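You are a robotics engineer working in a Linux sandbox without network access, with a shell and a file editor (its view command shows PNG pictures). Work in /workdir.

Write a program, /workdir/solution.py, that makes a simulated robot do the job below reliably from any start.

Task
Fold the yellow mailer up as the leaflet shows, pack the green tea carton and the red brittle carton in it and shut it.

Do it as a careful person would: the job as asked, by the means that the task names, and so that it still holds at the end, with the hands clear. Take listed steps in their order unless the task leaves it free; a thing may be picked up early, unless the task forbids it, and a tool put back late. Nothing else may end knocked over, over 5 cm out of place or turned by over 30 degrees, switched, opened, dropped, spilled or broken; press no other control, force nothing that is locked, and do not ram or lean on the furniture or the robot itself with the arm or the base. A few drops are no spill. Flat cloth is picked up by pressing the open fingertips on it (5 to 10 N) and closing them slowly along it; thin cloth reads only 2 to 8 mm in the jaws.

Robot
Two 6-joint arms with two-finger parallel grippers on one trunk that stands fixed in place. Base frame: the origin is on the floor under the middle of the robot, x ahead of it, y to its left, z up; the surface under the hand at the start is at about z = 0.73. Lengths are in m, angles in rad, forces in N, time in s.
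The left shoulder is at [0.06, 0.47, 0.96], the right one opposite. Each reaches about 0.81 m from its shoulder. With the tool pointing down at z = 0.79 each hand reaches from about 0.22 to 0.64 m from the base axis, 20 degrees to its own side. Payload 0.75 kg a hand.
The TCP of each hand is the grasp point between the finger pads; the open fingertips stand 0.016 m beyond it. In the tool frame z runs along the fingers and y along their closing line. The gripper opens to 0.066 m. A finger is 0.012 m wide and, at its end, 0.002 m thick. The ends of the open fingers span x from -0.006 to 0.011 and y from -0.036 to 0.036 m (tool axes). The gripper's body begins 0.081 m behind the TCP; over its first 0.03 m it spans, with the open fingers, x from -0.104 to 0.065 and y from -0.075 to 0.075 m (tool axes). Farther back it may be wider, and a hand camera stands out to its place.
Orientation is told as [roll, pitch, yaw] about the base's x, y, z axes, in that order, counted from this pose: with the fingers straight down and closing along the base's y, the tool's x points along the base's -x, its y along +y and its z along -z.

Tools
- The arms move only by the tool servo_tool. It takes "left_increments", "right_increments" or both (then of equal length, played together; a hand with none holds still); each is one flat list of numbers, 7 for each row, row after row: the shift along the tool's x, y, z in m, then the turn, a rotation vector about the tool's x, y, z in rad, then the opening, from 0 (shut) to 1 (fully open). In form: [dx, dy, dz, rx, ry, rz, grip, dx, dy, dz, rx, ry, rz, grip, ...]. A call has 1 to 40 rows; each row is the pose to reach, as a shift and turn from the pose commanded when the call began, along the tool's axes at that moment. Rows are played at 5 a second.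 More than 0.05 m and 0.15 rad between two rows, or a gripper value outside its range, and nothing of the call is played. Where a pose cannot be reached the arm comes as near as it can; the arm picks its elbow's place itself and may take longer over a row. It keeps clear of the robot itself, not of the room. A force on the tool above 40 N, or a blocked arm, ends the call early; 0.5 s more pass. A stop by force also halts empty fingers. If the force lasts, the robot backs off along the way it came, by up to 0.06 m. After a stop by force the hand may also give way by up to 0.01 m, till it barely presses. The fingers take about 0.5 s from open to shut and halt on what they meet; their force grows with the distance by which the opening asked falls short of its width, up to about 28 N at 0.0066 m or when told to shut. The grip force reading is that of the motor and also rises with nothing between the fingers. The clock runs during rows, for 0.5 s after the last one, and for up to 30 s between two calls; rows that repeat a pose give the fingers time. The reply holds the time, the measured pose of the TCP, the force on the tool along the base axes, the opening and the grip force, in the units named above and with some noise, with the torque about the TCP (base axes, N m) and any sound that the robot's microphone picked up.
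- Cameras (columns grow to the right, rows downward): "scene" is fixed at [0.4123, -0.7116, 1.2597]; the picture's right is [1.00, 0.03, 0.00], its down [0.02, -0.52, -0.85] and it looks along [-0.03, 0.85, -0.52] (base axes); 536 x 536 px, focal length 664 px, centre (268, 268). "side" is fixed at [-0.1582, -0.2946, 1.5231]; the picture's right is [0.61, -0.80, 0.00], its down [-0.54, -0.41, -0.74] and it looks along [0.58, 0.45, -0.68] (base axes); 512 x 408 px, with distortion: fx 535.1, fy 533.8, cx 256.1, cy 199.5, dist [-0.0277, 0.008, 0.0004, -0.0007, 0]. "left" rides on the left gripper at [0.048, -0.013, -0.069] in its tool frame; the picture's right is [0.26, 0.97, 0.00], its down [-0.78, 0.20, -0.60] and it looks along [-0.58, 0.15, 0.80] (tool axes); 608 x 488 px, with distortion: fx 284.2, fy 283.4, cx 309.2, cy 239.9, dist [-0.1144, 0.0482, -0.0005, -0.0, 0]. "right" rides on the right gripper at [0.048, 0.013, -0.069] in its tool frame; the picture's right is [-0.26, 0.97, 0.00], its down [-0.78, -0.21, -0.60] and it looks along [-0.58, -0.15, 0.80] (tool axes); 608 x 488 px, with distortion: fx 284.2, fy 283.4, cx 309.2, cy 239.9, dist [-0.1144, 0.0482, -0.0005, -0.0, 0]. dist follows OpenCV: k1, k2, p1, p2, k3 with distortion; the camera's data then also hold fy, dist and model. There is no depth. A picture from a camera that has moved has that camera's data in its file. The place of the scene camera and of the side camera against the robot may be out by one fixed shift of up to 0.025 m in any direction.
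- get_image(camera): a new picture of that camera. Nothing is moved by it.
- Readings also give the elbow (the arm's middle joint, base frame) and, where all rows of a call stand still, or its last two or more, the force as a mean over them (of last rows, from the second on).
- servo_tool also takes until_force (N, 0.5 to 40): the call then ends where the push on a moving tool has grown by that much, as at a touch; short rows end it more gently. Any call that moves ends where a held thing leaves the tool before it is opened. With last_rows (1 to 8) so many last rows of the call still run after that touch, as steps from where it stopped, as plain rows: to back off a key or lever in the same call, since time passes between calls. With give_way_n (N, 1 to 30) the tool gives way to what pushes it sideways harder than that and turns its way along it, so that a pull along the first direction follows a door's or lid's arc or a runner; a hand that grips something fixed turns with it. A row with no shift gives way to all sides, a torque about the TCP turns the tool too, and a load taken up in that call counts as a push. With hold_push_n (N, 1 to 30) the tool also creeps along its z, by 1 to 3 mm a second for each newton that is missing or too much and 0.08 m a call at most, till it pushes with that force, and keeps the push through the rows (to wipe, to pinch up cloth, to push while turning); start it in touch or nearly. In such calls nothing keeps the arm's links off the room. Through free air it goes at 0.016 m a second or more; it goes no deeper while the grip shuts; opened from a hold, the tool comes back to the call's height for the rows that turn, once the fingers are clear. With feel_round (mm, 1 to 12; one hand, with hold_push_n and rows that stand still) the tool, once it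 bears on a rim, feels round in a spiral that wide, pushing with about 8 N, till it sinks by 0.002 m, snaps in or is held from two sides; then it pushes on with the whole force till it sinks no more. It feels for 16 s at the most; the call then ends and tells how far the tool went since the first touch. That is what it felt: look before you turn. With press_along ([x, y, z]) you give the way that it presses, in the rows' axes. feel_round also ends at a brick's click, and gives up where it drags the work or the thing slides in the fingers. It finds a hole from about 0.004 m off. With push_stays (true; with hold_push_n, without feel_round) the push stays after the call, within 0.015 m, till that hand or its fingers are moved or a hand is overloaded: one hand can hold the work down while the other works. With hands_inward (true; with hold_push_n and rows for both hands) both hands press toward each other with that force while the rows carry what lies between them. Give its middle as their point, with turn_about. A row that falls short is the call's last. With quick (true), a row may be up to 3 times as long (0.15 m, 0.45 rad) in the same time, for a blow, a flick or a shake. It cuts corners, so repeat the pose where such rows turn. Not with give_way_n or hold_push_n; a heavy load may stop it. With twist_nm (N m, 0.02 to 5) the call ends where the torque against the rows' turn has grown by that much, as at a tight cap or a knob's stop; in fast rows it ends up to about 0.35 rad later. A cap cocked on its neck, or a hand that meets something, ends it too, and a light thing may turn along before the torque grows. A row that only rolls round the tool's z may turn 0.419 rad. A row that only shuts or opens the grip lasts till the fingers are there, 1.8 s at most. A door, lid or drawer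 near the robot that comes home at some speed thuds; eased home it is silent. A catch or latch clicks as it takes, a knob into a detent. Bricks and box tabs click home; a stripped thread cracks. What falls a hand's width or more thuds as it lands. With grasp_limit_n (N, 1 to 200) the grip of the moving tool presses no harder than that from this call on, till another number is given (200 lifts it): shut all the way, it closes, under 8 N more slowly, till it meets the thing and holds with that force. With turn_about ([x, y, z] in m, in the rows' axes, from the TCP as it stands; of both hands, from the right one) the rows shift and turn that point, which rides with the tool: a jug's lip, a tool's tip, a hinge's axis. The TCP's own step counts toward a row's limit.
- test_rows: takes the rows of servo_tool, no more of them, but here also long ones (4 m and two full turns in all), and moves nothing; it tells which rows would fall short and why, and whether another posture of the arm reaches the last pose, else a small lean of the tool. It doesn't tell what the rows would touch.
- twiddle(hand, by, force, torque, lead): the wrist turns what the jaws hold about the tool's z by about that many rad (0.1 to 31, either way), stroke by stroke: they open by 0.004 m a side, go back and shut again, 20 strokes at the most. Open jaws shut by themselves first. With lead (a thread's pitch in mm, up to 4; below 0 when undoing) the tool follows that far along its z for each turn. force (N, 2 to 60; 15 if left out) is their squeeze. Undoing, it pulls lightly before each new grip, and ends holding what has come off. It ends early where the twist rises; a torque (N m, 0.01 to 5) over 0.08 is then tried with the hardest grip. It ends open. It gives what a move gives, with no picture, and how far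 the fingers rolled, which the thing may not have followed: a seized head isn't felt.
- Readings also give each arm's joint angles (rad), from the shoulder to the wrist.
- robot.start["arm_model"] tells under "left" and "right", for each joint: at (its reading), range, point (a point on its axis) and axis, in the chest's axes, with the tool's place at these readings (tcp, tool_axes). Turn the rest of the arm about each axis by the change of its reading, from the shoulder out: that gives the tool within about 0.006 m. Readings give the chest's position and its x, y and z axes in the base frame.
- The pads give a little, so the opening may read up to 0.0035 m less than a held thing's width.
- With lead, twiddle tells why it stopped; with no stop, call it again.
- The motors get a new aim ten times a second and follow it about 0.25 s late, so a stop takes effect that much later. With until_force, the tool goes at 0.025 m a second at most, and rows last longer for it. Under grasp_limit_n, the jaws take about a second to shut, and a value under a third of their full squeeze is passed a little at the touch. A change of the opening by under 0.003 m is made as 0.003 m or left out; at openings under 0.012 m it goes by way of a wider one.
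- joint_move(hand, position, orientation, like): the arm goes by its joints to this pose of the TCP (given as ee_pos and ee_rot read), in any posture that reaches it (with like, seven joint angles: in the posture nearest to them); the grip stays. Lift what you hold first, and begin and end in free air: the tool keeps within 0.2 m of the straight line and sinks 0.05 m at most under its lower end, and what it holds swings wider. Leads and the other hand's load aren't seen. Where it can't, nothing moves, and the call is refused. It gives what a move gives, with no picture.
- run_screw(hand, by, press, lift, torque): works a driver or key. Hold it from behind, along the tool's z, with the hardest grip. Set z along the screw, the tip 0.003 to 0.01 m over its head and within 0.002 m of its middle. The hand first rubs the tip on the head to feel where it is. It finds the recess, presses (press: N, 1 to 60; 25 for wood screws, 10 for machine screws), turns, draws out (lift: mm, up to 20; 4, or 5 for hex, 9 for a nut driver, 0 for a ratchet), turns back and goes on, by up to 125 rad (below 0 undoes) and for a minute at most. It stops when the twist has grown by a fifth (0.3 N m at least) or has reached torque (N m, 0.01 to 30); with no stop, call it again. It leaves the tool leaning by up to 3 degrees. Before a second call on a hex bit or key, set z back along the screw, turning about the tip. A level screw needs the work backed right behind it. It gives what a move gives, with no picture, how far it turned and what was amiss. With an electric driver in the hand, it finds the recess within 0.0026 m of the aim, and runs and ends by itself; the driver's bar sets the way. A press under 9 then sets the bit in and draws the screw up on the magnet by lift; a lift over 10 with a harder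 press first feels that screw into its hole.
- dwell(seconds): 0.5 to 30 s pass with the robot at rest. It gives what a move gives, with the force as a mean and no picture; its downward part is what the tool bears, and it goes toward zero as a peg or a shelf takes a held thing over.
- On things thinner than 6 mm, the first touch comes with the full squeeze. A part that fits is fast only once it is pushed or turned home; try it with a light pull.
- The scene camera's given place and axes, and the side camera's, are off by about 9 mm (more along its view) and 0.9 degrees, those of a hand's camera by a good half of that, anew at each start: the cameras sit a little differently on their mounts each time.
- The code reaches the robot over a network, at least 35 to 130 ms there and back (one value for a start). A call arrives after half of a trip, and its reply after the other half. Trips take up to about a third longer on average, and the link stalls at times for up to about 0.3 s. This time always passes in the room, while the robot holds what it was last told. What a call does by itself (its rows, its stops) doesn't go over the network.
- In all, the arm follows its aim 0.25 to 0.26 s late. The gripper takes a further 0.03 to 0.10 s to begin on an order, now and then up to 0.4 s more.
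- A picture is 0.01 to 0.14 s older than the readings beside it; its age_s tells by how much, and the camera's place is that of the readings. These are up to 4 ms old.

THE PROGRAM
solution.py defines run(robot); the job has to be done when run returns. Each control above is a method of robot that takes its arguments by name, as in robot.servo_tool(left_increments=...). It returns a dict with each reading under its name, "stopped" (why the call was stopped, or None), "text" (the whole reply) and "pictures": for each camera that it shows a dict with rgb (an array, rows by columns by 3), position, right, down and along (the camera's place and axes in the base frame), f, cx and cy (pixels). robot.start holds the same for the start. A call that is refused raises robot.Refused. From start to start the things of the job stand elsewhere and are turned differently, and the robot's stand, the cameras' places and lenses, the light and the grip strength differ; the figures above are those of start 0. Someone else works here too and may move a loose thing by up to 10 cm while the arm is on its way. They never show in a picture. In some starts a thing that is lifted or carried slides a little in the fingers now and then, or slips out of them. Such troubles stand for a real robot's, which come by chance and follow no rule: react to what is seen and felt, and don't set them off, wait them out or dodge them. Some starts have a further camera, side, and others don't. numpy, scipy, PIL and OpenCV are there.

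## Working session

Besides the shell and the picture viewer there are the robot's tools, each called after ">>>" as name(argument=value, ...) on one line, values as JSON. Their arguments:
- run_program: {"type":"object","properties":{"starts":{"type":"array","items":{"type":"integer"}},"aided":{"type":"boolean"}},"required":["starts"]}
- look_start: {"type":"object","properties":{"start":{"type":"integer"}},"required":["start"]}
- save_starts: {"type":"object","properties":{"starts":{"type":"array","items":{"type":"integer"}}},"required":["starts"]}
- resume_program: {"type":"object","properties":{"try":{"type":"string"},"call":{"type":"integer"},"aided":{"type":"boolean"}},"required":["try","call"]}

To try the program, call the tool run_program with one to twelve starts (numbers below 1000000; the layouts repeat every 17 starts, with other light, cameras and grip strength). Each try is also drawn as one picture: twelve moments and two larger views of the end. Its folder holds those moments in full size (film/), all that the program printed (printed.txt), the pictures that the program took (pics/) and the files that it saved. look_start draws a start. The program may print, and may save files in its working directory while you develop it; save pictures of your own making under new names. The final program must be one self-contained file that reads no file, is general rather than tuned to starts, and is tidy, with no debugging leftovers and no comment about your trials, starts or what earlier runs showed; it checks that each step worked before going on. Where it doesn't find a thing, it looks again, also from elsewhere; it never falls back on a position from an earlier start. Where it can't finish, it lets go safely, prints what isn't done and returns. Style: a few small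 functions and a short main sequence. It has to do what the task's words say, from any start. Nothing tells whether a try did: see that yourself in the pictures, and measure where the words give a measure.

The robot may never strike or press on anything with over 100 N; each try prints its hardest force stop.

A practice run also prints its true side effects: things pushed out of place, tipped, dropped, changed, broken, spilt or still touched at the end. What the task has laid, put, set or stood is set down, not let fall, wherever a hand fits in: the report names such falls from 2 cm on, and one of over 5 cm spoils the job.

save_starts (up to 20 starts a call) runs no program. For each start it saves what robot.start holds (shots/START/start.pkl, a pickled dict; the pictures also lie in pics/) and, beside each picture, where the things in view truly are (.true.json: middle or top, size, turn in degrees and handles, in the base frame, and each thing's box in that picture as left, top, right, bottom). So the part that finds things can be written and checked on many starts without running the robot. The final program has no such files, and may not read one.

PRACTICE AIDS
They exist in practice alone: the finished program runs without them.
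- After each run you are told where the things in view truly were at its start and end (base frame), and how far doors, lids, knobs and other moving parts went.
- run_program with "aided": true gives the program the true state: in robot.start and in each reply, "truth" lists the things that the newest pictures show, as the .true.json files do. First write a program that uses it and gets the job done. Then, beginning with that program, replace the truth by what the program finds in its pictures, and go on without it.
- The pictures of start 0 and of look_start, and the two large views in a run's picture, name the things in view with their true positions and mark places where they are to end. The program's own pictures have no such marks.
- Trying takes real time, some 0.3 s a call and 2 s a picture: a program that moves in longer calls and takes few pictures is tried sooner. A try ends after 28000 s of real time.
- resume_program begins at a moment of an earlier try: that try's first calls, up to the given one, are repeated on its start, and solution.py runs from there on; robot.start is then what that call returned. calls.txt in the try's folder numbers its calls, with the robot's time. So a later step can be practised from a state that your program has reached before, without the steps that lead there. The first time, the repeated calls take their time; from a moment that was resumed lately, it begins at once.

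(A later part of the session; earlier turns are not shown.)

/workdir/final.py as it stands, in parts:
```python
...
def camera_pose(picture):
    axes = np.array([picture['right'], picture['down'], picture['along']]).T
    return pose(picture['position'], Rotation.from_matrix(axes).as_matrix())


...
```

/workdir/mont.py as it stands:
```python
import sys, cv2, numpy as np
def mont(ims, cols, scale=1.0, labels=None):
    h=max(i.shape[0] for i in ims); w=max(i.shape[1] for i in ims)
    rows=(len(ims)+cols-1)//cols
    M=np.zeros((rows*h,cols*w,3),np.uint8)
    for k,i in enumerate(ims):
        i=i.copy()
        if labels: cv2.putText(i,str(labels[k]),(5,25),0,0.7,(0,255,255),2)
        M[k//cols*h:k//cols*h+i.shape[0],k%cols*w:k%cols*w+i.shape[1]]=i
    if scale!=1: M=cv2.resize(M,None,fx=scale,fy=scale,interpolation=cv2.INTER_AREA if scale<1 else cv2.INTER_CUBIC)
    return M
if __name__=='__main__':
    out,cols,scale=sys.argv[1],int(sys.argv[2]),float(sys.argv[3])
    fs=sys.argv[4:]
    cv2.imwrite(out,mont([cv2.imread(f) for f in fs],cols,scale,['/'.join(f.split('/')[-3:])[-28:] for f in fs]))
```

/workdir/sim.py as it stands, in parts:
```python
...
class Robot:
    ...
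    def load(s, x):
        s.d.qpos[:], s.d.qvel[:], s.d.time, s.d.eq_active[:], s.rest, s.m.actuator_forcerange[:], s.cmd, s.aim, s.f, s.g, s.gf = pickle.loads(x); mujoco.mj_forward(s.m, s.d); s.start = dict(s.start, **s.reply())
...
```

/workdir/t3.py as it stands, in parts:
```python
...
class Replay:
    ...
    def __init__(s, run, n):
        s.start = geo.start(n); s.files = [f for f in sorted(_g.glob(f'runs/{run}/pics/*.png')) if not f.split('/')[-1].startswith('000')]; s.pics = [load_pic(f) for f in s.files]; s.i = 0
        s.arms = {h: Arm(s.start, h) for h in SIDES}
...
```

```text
truly, at the start (base frame, m): yellow mailer middle [0.328, 0.17, 0.731], turned -83.0 degrees; green tea carton middle [0.412, 0.495, 0.739], turned 140.0 degrees; yellow mailer inside top [0.332, 0.171, 0.733], turned -83.0 degrees; red brittle carton middle [0.463, -0.147, 0.738], turned -22.0 degrees; yellow mailer left inner wall middle [0.305, 0.366, 0.731], turned to 0.0 degrees (shut 90.0, open 0.0); yellow mailer left wall top middle [0.309, 0.331, 0.731], turned to 0.0 degrees (shut 90.0, open 0.0); yellow mailer left outer wall middle [0.314, 0.296, 0.731], turned to -0.0 degrees (shut 90.0, open 0.0); yellow mailer left back ear middle [0.402, 0.295, 0.731], turned to 0.0 degrees (shut 90.0, open 0.0); yellow mailer left lid wing middle [0.491, 0.296, 0.731], turned to -0.0 degrees (shut 90.0, open 0.0); yellow mailer left front ear middle [0.228, 0.275, 0.731], turned to -0.0 degrees (shut 90.0, open 0.0); yellow mailer right wall top middle [0.346, 0.01, 0.731], turned to 0.0 degrees (shut 90.0, open 0.0); yellow mailer right front ear middle [0.254, 0.046, 0.731], turned to -0.0 degrees (shut 90.0, open 0.0); yellow mailer right inner wall middle [0.35, -0.025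, 0.731], turned to 0.0 degrees (shut 90.0, open 0.0); yellow mailer right outer wall middle [0.342, 0.045, 0.731], turned to -0.0 degrees (shut 90.0, open 0.0); yellow mailer right back ear middle [0.428, 0.066, 0.731], turned to 0.0 degrees (shut 90.0, open 0.0); yellow mailer front wall middle [0.24, 0.16, 0.731], turned to 0.0 degrees (shut 90.0, open 0.0)
truly, at the end (base frame, m): yellow mailer middle [0.371, 0.026, 0.731], turned -88.0 degrees; yellow mailer left wall top middle [0.368, 0.116, 0.796], turned to 94.5 degrees (shut 90.0, open 0.0); yellow mailer right wall top middle [0.374, -0.064, 0.796], turned to 93.3 degrees (shut 90.0, open 0.0); yellow mailer left outer wall middle [0.368, 0.12, 0.764], turned to 89.6 degrees (shut 90.0, open 0.0); yellow mailer right outer wall middle [0.374, -0.067, 0.764], turned to 89.6 degrees (shut 90.0, open 0.0); yellow mailer left lid wing middle [0.369, 0.109, 0.771], turned to 89.0 degrees (shut 90.0, open 0.0); yellow mailer right lid wing middle [0.375, -0.056, 0.771], turned to 89.0 degrees (shut 90.0, open 0.0); yellow mailer left inner wall middle [0.368, 0.113, 0.764], turned to 84.8 degrees (shut 90.0, open 0.0); yellow mailer right inner wall middle [0.374, -0.06, 0.764], turned to 86.1 degrees (shut 90.0, open 0.0); banded mug middle [0.389, -0.325, 0.77], turned -174.0 degrees; banded cup middle [0.282, -0.324, 0.762], turned -174.0 degrees; yellow mailer lid middle [0.371, 0.026, 0.795], turned to 89.9 degrees (shut 90.0, open 0.0); yellow mailer tuck flap middle [0.317, 0.024, 0.765], turned to 89.7 degrees (shut 90.0, open 0.0); yellow mailer front wall middle [0.314, 0.024, 0.764], turned to 89.2 degrees (shut 90.0, open 0.0); yellow mailer back wall middle [0.427, 0.028, 0.764], turned to 91.2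 degrees (shut 90.0, open 0.0); brass spoon middle [0.49, -0.32, 0.744], turned -90.0 degrees
truly, parts that move: yellow mailer left inner wall turns from 90 (shut) to 0 (open) degrees: 0 at the start, 0 to 110 on the way, 84.8 at the end; yellow mailer left wall top turns from 90 (shut) to 0 (open) degrees: 0 at the start, 0 to 95.9 on the way, 94.5 at the end; yellow mailer left outer wall turns from 90 (shut) to 0 (open) degrees: -0 at the start, -0.4 to 90.4 on the way, 89.6 at the end; yellow mailer left back ear turns from 90 (shut) to 0 (open) degrees: 0 at the start, -10.3 to 160.1 on the way, 89.5 at the end; yellow mailer left lid wing turns from 90 (shut) to 0 (open) degrees: -0 at the start, -23.7 to 90.8 on the way, 89 at the end; yellow mailer left front ear turns from 90 (shut) to 0 (open) degrees: -0 at the start, -27.9 to 150.5 on the way, 89.5 at the end; yellow mailer right wall top turns from 90 (shut) to 0 (open) degrees: 0 at the start, -0.5 to 93.3 on the way, 93.3 at the end; yellow mailer right front ear turns from 90 (shut) to 0 (open) degrees: -0 at the start, -27.9 to 150.3 on the way, 89.5 at the end
Trouble: the back wall does not stand.
The mailer is folded, packed and shut.

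start 141: the program ran to its end; ended at 710 s after 371 calls; force stops 0; side effects: none; picture: runs/063_start141/film.png
truly, at the start (base frame, m): yellow mailer middle [0.274, 0.15, 0.731], turned -122.0 degrees; green tea carton middle [0.24, 0.523, 0.739], turned 169.0 degrees; yellow mailer inside top [0.278, 0.148, 0.733], turned -122.0 degrees; red brittle carton middle [0.3, -0.122, 0.738], turned 178.0 degrees; yellow mailer right back ear middle [0.287, 0.006, 0.731], turned to 0.0 degrees (shut 90.0, open 0.0); yellow mailer right outer wall middle [0.207, 0.043, 0.731], turned to -0.0 degrees (shut 90.0, open 0.0); yellow mailer back wall middle [0.35, 0.102, 0.731], turned to -0.0 degrees (shut 90.0, open 0.0); yellow mailer right wall top middle [0.188, 0.013, 0.731], turned to 0.0 degrees (shut 90.0, open 0.0); yellow mailer right lid wing middle [0.368, -0.034, 0.731], turned to 0.0 degrees (shut 90.0, open 0.0); yellow mailer right inner wall middle [0.17, -0.017, 0.731], turned to 0.0 degrees (shut 90.0, open 0.0); yellow mailer lid middle [0.424, 0.056, 0.731], turned to -0.0 degrees (shut 90.0, open 0.0); yellow mailer left inner wall middle [0.379, 0.317, 0.731], turned to 0.0 degrees (shut 90.0, open 0.0); yellow mailer front wall middle [0.199, 0.197, 0.731], turned to 0.0 degrees (shut 90.0, open 0.0); yellow mailer left wall top middle [0.36, 0.287, 0.731], turned to 0.0 degrees (shut 90.0, open 0.0); yellow mailer left front ear middle [0.261, 0.294, 0.731], turned to -0.0 degrees (shut 90.0, open 0.0); yellow mailer left outer wall middle [0.341, 0.257, 0.731], turned to -0.0 degrees (shut 90.0, open 0.0)
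truly, at the end (base frame, m): yellow mailer middle [0.366, 0.021, 0.731], turned -89.0 degrees; yellow mailer right wall top middle [0.368, -0.069, 0.796], turned to 93.2 degrees (shut 90.0, open 0.0); yellow mailer left wall top middle [0.365, 0.112, 0.796], turned to 94.5 degrees (shut 90.0, open 0.0); banded mug middle [0.339, -0.274, 0.77], turned -174.0 degrees; yellow mailer right outer wall middle [0.368, -0.072, 0.764], turned to 89.6 degrees (shut 90.0, open 0.0); yellow mailer right lid wing middle [0.368, -0.061, 0.771], turned to 89.0 degrees (shut 90.0, open 0.0); yellow mailer left outer wall middle [0.365, 0.115, 0.764], turned to 89.6 degrees (shut 90.0, open 0.0); yellow mailer right inner wall middle [0.368, -0.065, 0.764], turned to 86.2 degrees (shut 90.0, open 0.0); yellow mailer left lid wing middle [0.366, 0.104, 0.771], turned to 89.0 degrees (shut 90.0, open 0.0); yellow mailer left inner wall middle [0.365, 0.108, 0.764], turned to 84.9 degrees (shut 90.0, open 0.0); brass spoon middle [0.44, -0.27, 0.744], turned -90.0 degrees; banded cup middle [0.232, -0.274, 0.762], turned -174.0 degrees; spoon rest middle [0.461, -0.271, 0.735], turned -90.0 degrees; yellow mailer lid middle [0.366, 0.021, 0.795], turned to 90.7 degrees (shut 90.0, open 0.0); brass spoon middle [0.482, -0.27, 0.744], turned -90.0 degrees; banded mug middle [0.339, -0.366, 0.77], turned 177.0 degrees
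truly, parts that move: yellow mailer right back ear turns from 90 (shut) to 0 (open) degrees: 0 at the start, -4.1 to 158.6 on the way, 89.5 at the end; yellow mailer right outer wall turns from 90 (shut) to 0 (open) degrees: -0 at the start, -0 to 90.4 on the way, 89.6 at the end; yellow mailer back wall turns from 90 (shut) to 0 (open) degrees: -0 at the start, -0 to 137.5 on the way, 91.2 at the end; yellow mailer right wall top turns from 90 (shut) to 0 (open) degrees: 0 at the start, -0.5 to 93.2 on the way, 93.2 at the end; yellow mailer right lid wing turns from 90 (shut) to 0 (open) degrees: 0 at the start, -19.4 to 96.3 on the way, 89 at the end; yellow mailer right inner wall turns from 90 (shut) to 0 (open) degrees: 0 at the start, 0 to 109.3 on the way, 86.2 at the end; yellow mailer lid turns from 90 (shut) to 0 (open) degrees: -0 at the start, -5.2 to 90.7 on the way, 90.7 at the end; yellow mailer left inner wall turns from 90 (shut) to 0 (open) degrees: 0 at the start, 0 to 109.9 on the way, 84.9 at the end
Trouble: the wings are not inside.
The mailer is folded, packed and shut.

start 142: the program ran to its end; ended at 653 s after 323 calls; force stops 0; side effects: none; picture: runs/063_start142/film.png
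truly, at the start (base frame, m): yellow mailer middle [0.368, 0.155, 0.731], turned -58.0 degrees; green tea carton middle [0.313, 0.523, 0.739], turned 59.0 degrees; yellow mailer inside top [0.371, 0.157, 0.733], turned -58.0 degrees; red brittle carton middle [0.352, -0.151, 0.738], turned 157.0 degrees; yellow mailer right front ear middle [0.355, 0.011, 0.731], turned to -0.0 degrees (shut 90.0, open 0.0); yellow mailer front wall middle [0.293, 0.108, 0.731], turned to 0.0 degrees (shut 90.0, open 0.0); yellow mailer right outer wall middle [0.435, 0.048, 0.731], turned to -0.0 degrees (shut 90.0, open 0.0); yellow mailer right wall top middle [0.454, 0.018, 0.731], turned to 0.0 degrees (shut 90.0, open 0.0); yellow mailer left front ear middle [0.232, 0.206, 0.731], turned to -0.0 degrees (shut 90.0, open 0.0); yellow mailer right inner wall middle [0.473, -0.012, 0.731], turned to 0.0 degrees (shut 90.0, open 0.0); yellow mailer right back ear middle [0.503, 0.104, 0.731], turned to 0.0 degrees (shut 90.0, open 0.0); yellow mailer left outer wall middle [0.301, 0.261, 0.731], turned to -0.0 degrees (shut 90.0, open 0.0); yellow mailer back wall middle [0.443, 0.202, 0.731], turned to -0.0 degrees (shut 90.0, open 0.0); yellow mailer left lid wing middle [0.461, 0.339, 0.731], turned to -0.0 degrees (shut 90.0, open 0.0); yellow mailer left back ear middle [0.381, 0.299, 0.731], turned to 0.0 degrees (shut 90.0, open 0.0); yellow mailer left wall top middle [0.282, 0.292, 0.731], turned to 0.0 degrees (shut 90.0, open 0.0)
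truly, at the end (base frame, m): yellow mailer middle [0.368, 0.02, 0.731], turned -89.0 degrees; yellow mailer right wall top middle [0.369, -0.07, 0.796], turned to 92.9 degrees (shut 90.0, open 0.0); yellow mailer left wall top middle [0.367, 0.11, 0.796], turned to 94.4 degrees (shut 90.0, open 0.0); banded cup middle [0.332, -0.274, 0.762], turned -174.0 degrees; yellow mailer right outer wall middle [0.369, -0.074, 0.764], turned to 89.6 degrees (shut 90.0, open 0.0); yellow mailer right lid wing middle [0.37, -0.063, 0.771], turned to 89.0 degrees (shut 90.0, open 0.0); yellow mailer left outer wall middle [0.367, 0.113, 0.764], turned to 89.6 degrees (shut 90.0, open 0.0); yellow mailer left lid wing middle [0.368, 0.102, 0.771], turned to 89.0 degrees (shut 90.0, open 0.0); banded mug middle [0.439, -0.275, 0.77], turned -174.0 degrees; yellow mailer right inner wall middle [0.369, -0.067, 0.764], turned to 86.5 degrees (shut 90.0, open 0.0); yellow mailer left inner wall middle [0.367, 0.106, 0.764], turned to 84.9 degrees (shut 90.0, open 0.0); cup tray middle [0.39, -0.32, 0.738], turned -90.0 degrees; yellow mailer lid middle [0.368, 0.02, 0.795], turned to 90.1 degrees (shut 90.0, open 0.0); banded cup middle [0.332, -0.367, 0.762], turned 177.0 degrees; banded mug middle [0.439, -0.367, 0.77], turned 177.0 degrees; yellow mailer tuck flap middle [0.314, 0.019, 0.765], turned to 89.5 degrees (shut 90.0, open 0.0)
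truly, parts that move: yellow mailer right front ear turns from 90 (shut) to 0 (open) degrees: -0 at the start, -35.8 to 149.5 on the way, 89.5 at the end; yellow mailer front wall turns from 90 (shut) to 0 (open) degrees: 0 at the start, 0 to 149 on the way, 89.2 at the end; yellow mailer right outer wall turns from 90 (shut) to 0 (open) degrees: -0 at the start, -0 to 90.4 on the way, 89.6 at the end; yellow mailer right wall top turns from 90 (shut) to 0 (open) degrees: 0 at the start, -0.4 to 92.9 on the way, 92.9 at the end; yellow mailer left front ear turns from 90 (shut) to 0 (open) degrees: -0 at the start, -35.8 to 149.6 on the way, 89.5 at the end; yellow mailer right inner wall turns from 90 (shut) to 0 (open) degrees: 0 at the start, 0 to 108.3 on the way, 86.5 at the end; yellow mailer right back ear turns from 90 (shut) to 0 (open) degrees: 0 at the start, -3.2 to 154.9 on the way, 89.5 at the end; yellow mailer left outer wall turns from 90 (shut) to 0 (open) degrees: -0 at the start, -0.4 to 90.5 on the way, 89.6 at the end
The mailer is folded, packed and shut.

start 143: the program ran to its end; ended at 760 s after 382 calls; force stops 0; side effects: none; picture: runs/063_start143/film.png
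truly, at the start (base frame, m): yellow mailer middle [0.402, 0.142, 0.731], turned -75.0 degrees; green tea carton middle [0.455, 0.462, 0.739], turned 60.0 degrees; yellow mailer inside top [0.406, 0.143, 0.733], turned -75.0 degrees; red brittle carton middle [0.383, -0.189, 0.738], turned -31.0 degrees; yellow mailer right front ear middle [0.348, 0.008, 0.731], turned to -0.0 degrees (shut 90.0, open 0.0); yellow mailer front wall middle [0.317, 0.118, 0.731], turned to 0.0 degrees (shut 90.0, open 0.0); yellow mailer right outer wall middle [0.436, 0.02, 0.731], turned to -0.0 degrees (shut 90.0, open 0.0); yellow mailer right wall top middle [0.445, -0.014, 0.731], turned to 0.0 degrees (shut 90.0, open 0.0); yellow mailer right inner wall middle [0.455, -0.048, 0.731], turned to 0.0 degrees (shut 90.0, open 0.0); yellow mailer left inner wall middle [0.35, 0.332, 0.731], turned to 0.0 degrees (shut 90.0, open 0.0); yellow mailer left wall top middle [0.359, 0.298, 0.731], turned to 0.0 degrees (shut 90.0, open 0.0); yellow mailer left back ear middle [0.456, 0.276, 0.731], turned to 0.0 degrees (shut 90.0, open 0.0); yellow mailer left outer wall middle [0.369, 0.263, 0.731], turned to -0.0 degrees (shut 90.0, open 0.0); yellow mailer left lid wing middle [0.544, 0.291, 0.731], turned to -0.0 degrees (shut 90.0, open 0.0); yellow mailer right back ear middle [0.517, 0.054, 0.731], turned to 0.0 degrees (shut 90.0, open 0.0); yellow mailer left front ear middle [0.287, 0.229, 0.731], turned to -0.0 degrees (shut 90.0, open 0.0)
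truly, at the end (base frame, m): yellow mailer right wall top middle [0.374, -0.06, 0.796], turned to 93.3 degrees (shut 90.0, open 0.0); yellow mailer left wall top middle [0.372, 0.121, 0.796], turned to 94.6 degrees (shut 90.0, open 0.0); yellow mailer right outer wall middle [0.374, -0.063, 0.764], turned to 89.6 degrees (shut 90.0, open 0.0); yellow mailer left outer wall middle [0.372, 0.124, 0.764], turned to 89.6 degrees (shut 90.0, open 0.0); yellow mailer right lid wing middle [0.374, -0.052, 0.771], turned to 89.0 degrees (shut 90.0, open 0.0); yellow mailer left lid wing middle [0.373, 0.113, 0.771], turned to 89.0 degrees (shut 90.0, open 0.0); yellow mailer right inner wall middle [0.373, -0.056, 0.764], turned to 86.1 degrees (shut 90.0, open 0.0); yellow mailer left inner wall middle [0.372, 0.117, 0.764], turned to 84.8 degrees (shut 90.0, open 0.0); banded cup middle [0.382, -0.324, 0.762], turned -174.0 degrees; yellow mailer lid middle [0.373, 0.03, 0.795], turned to 90.1 degrees (shut 90.0, open 0.0); banded mug middle [0.489, -0.325, 0.77], turned -174.0 degrees; yellow mailer tuck flap middle [0.319, 0.03, 0.765], turned to 89.6 degrees (shut 90.0, open 0.0); yellow mailer front wall middle [0.316, 0.03, 0.764], turned to 89.2 degrees (shut 90.0, open 0.0); yellow mailer back wall middle [0.429, 0.031, 0.764], turned to 91.2 degrees (shut 90.0, open 0.0); cup tray middle [0.44, -0.37, 0.738], turned -90.0 degrees; banded cup middle [0.382, -0.417, 0.762], turned 177.0 degrees
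truly, parts that move: yellow mailer right front ear turns from 90 (shut) to 0 (open) degrees: -0 at the start, -35.1 to 149 on the way, 89.5 at the end; yellow mailer front wall turns from 90 (shut) to 0 (open) degrees: 0 at the start, 0 to 148.8 on the way, 89.2 at the end; yellow mailer right outer wall turns from 90 (shut) to 0 (open) degrees: -0 at the start, -0 to 90.4 on the way, 89.6 at the end; yellow mailer right wall top turns from 90 (shut) to 0 (open) degrees: 0 at the start, -0.6 to 93.3 on the way, 93.3 at the end; yellow mailer right inner wall turns from 90 (shut) to 0 (open) degrees: 0 at the start, 0 to 108 on the way, 86.1 at the end; yellow mailer left inner wall turns from 90 (shut) to 0 (open) degrees: 0 at the start, 0 to 108.7 on the way, 84.8 at the end; yellow mailer left wall top turns from 90 (shut) to 0 (open) degrees: 0 at the start, 0 to 96 on the way, 94.6 at the end; yellow mailer left back ear turns from 90 (shut) to 0 (open) degrees: 0 at the start, -3.4 to 157.7 on the way, 89.5 at the end
Trouble: the back wall does not stand.
The mailer is folded, packed and shut.
```

View /workdir/runs/063_start133/film.png

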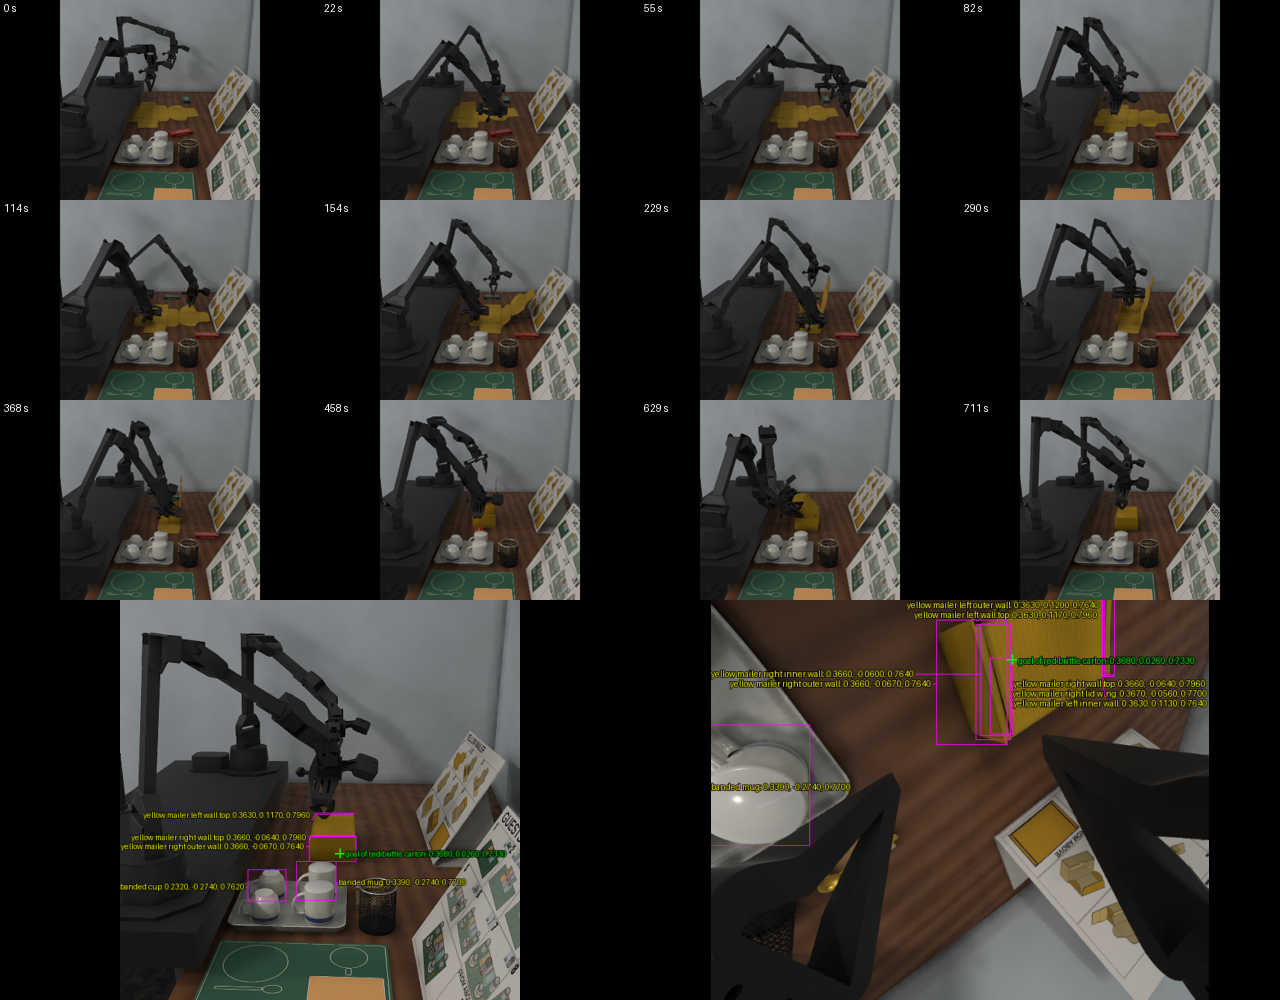

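```bash
cd /workdir; ls runs/063_start133 runs/063_start133/film; ls runs/063_start133/pics | grep png | tail -32 | tr '\n' ' '; echo; cut -c1-70 runs/063_start133/calls.txt | tail -45
```

```text
runs/063_start133:
calls.txt
film
film.png
pics
printed.txt
solution.py

runs/063_start133/film:
00_0s.png
01_22s.png
02_55s.png
03_82s.png
04_114s.png
05_154s.png
06_229s.png
07_290s.png
08_368s.png
09_458s.png
10_629s.png
11_711s.png
243_right.png 258_left.png 259_right.png 261_left.png 262_right.png 265_right.png 268_left.png 269_right.png 271_right.png 272_right.png 274_right.png 282_right.png 285_left.png 286_right.png 290_left.png 291_right.png 298_left.png 299_right.png 304_right.png 305_left.png 318_right.png 319_left.png 327_right.png 328_left.png 334_right.png 335_left.png 344_left.png 345_right.png 347_left.png 348_right.png 354_right.png 355_left.png 
265 618.2 s servo_tool
266 621.5 s servo_tool
267 624.2 s servo_tool
268 627.1 s servo_tool
269 628.9 s servo_tool
270 630.0 s servo_tool
271 631.6 s servo_tool
272 632.8 s servo_tool
273 634.4 s servo_tool
274 634.4 s get_image
275 634.5 s get_image
276 644.8 s servo_tool
277 647.4 s servo_tool
278 651.0 s servo_tool
279 653.0 s servo_tool
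280 654.6 s servo_tool
281 656.0 s servo_tool
282 658.4 s servo_tool
283 658.5 s get_image
284 658.5 s get_image
285 670.3 s servo_tool
286 671.1 s servo_tool
287 673.0 s servo_tool
288 677.3 s servo_tool
289 677.3 s get_image
290 677.4 s get_image
291 680.0 s servo_tool
292 681.1 s servo_tool
293 682.1 s servo_tool
294 683.5 s servo_tool
295 684.6 s servo_tool
296 685.8 s servo_tool
297 687.2 s servo_tool
298 688.6 s servo_tool
299 688.6 s get_image
300 688.7 s get_image
301 692.7 s servo_tool
302 692.7 s get_image
303 692.8 s get_image
304 703.5 s servo_tool
305 705.5 s servo_tool
306 707.4 s servo_tool
307 710.9 s servo_tool
308 710.9 s get_image
309 711.0 s get_image
```

```bash
cd /workdir && P=runs/063_start133/pics; python3 mont.py v/a.png 3 0.7 $P/327_right.png $P/334_right.png $P/354_right.png $P/328_left.png $P/335_left.png $P/355_left.png; ls runs/063_start141/pics | grep png | tail -42 | tr '\n' ' '; cut -c1-70 runs/063_start141/calls.txt | tail -62 | grep -v get_image | tr '\n' ';'
```

```text
310_side.png 311_right.png 312_scene.png 313_side.png 315_right.png 322_right.png 325_left.png 326_right.png 327_scene.png 328_side.png 332_left.png 333_right.png 334_scene.png 335_side.png 341_left.png 342_right.png 343_scene.png 344_side.png 348_right.png 349_left.png 350_scene.png 351_side.png 364_right.png 365_left.png 366_scene.png 367_side.png 376_left.png 377_right.png 378_scene.png 379_side.png 381_left.png 382_right.png 383_scene.png 384_side.png 391_right.png 392_left.png 393_scene.png 394_side.png 399_right.png 400_left.png 401_scene.png 402_side.png 310 580.2 s servo_tool;315 586.8 s servo_tool;316 595.2 s servo_tool;317 599.0 s servo_tool;322 606.1 s servo_tool;323 608.0 s servo_tool;324 617.3 s servo_tool;325 620.8 s servo_tool;326 623.3 s servo_tool;327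 626.2 s servo_tool;328 628.0 s servo_tool;329 629.1 s servo_tool;330 630.7 s servo_tool;331 632.0 s servo_tool;332 633.6 s servo_tool;337 639.7 s servo_tool;338 640.9 s servo_tool;339 641.8 s servo_tool;340 643.8 s servo_tool;341 645.0 s servo_tool;342 646.2 s servo_tool;343 651.7 s servo_tool;344 656.2 s servo_tool;349 663.5 s servo_tool;354 676.1 s servo_tool;355 679.7 s servo_tool;356 682.2 s servo_tool;357 683.9 s servo_tool;358 685.3 s servo_tool;359 687.7 s servo_tool;364 702.7 s servo_tool;365 703.5 s servo_tool;366 705.5 s servo_tool;367 709.8 s servo_tool;
```

View /workdir/v/a.png

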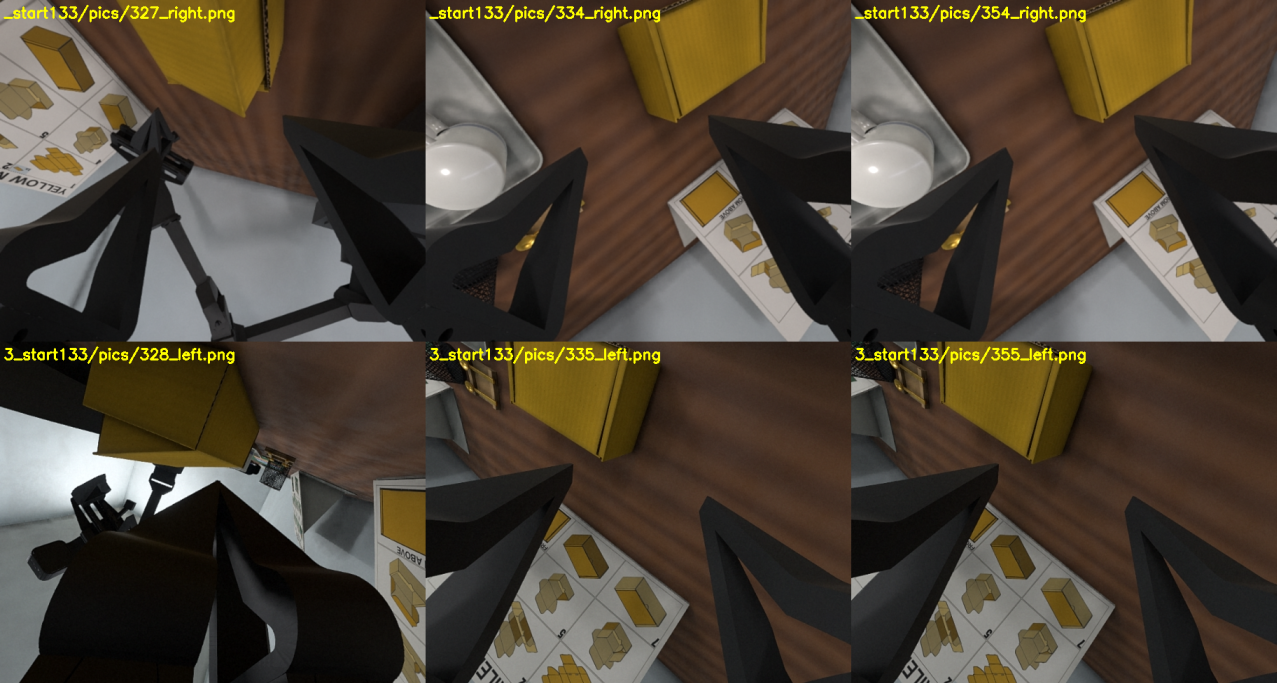

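```bash
cd /workdir && P=runs/063_start141/pics; python3 mont.py v/b.png 4 0.62 $P/364_right.png $P/365_left.png $P/366_scene.png $P/367_side.png $P/382_right.png $P/381_left.png $P/383_scene.png $P/384_side.png $P/399_right.png $P/400_left.png $P/401_scene.png $P/402_side.png
```

```text
(no output)
```

View /workdir/v/b.png

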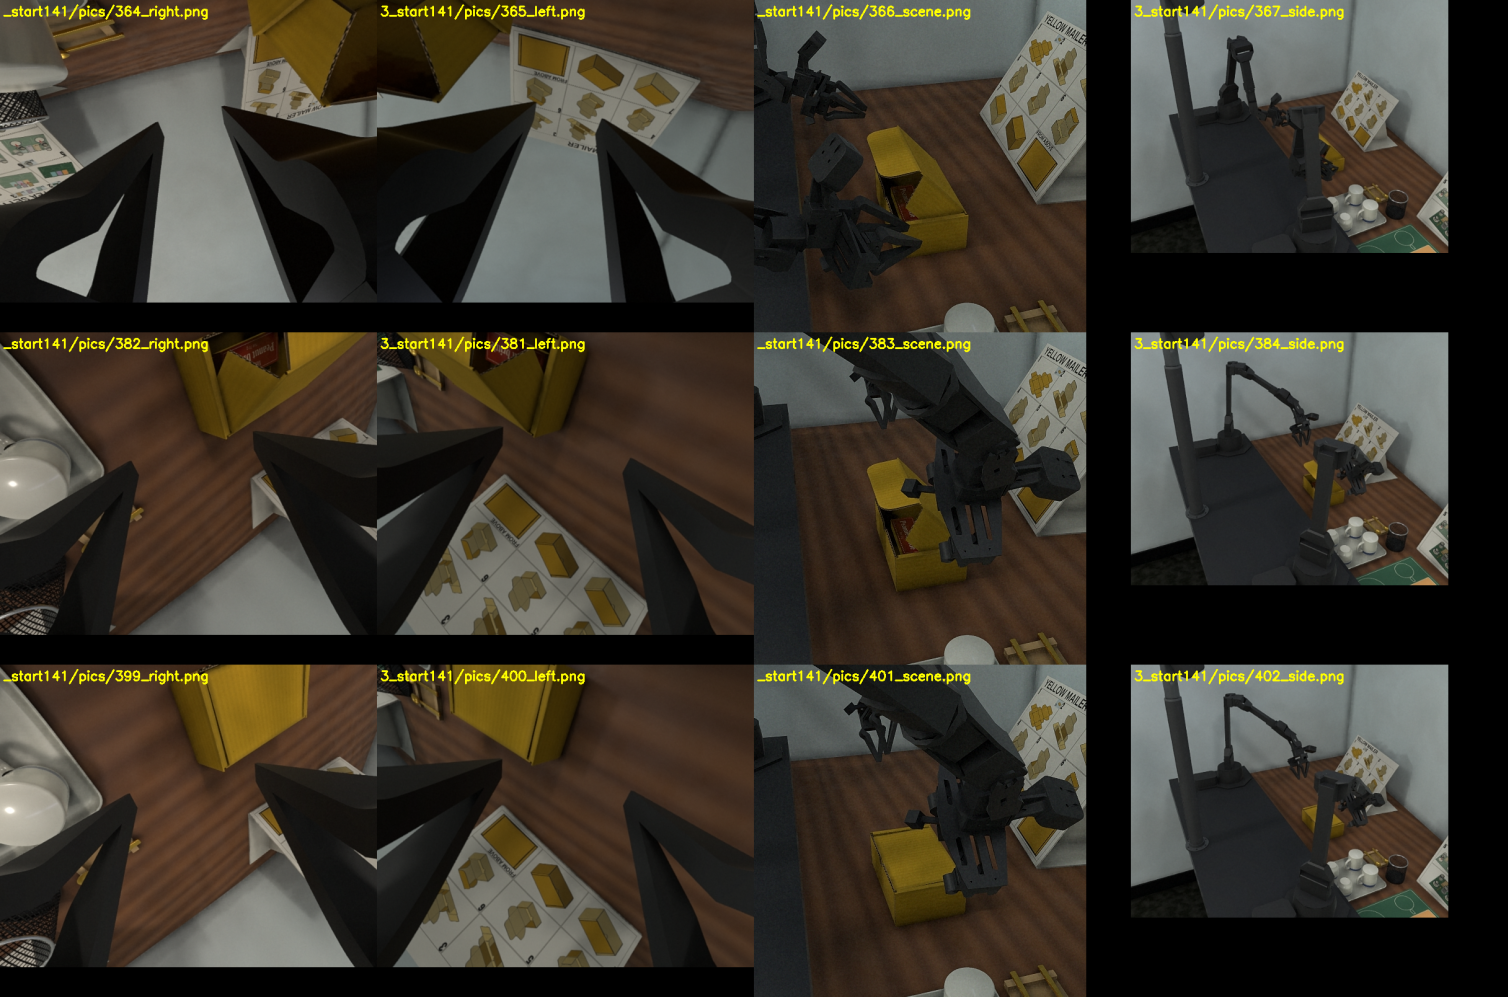

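```bash
cd /workdir && python3 - <<'E'
import glob,os,json,cv2,numpy as np
rows=[]
for d in sorted(glob.glob('runs/063_start*')):
    P=sorted(glob.glob(d+'/pics/*.png')); N={int(os.path.basename(p)[:3]):p for p in P}
    lone=lambda s:[p for n,p in sorted(N.items()) if p.endswith(s+'.png') and n+1 not in N and n-1 not in N]
    def over(s):
        L=[p for p in lone(s) if abs(json.load(open(p[:-3]+'json'))['position'][1]-.06)<.09 and json.load(open(p[:-3]+'json'))['position'][2]>.88]
        return L[-1]
    ims=[cv2.resize(cv2.imread(over(s)),(240,192)) for s in ('left','right')]
    f=cv2.imread(sorted(glob.glob(d+'/film/*.png'))[-1]); h,w=f.shape[:2]; ims.append(cv2.resize(f[int(h*.3):int(h*.85),int(w*.25):int(w*.9)],(226,192)))
    r=np.hstack(ims); cv2.putText(r,d[-3:],(4,18),0,.6,(0,255,255),2); rows.append(r)
    print(d, 'scene' if any('scene' in p for p in P[-8:]) else 'NO scene', 'side' if any('side' in p for p in P[-8:]) else 'no side', 'side at start' if any('side' in p for p in P[:8]) else '')
cv2.imwrite('v/c.png',np.hstack([np.vstack(rows[:6]),np.vstack(rows[6:])]))
E
```

```text
runs/063_start132 scene side side at start
runs/063_start133 NO scene no side side at start
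runs/063_start134 scene side side at start
runs/063_start135 scene side side at start
runs/063_start136 scene side side at start
runs/063_start137 scene side side at start
runs/063_start138 scene side side at start
runs/063_start139 scene side side at start
runs/063_start140 scene side side at start
runs/063_start141 scene side side at start
runs/063_start142 scene side side at start
runs/063_start143 scene side side at start
```

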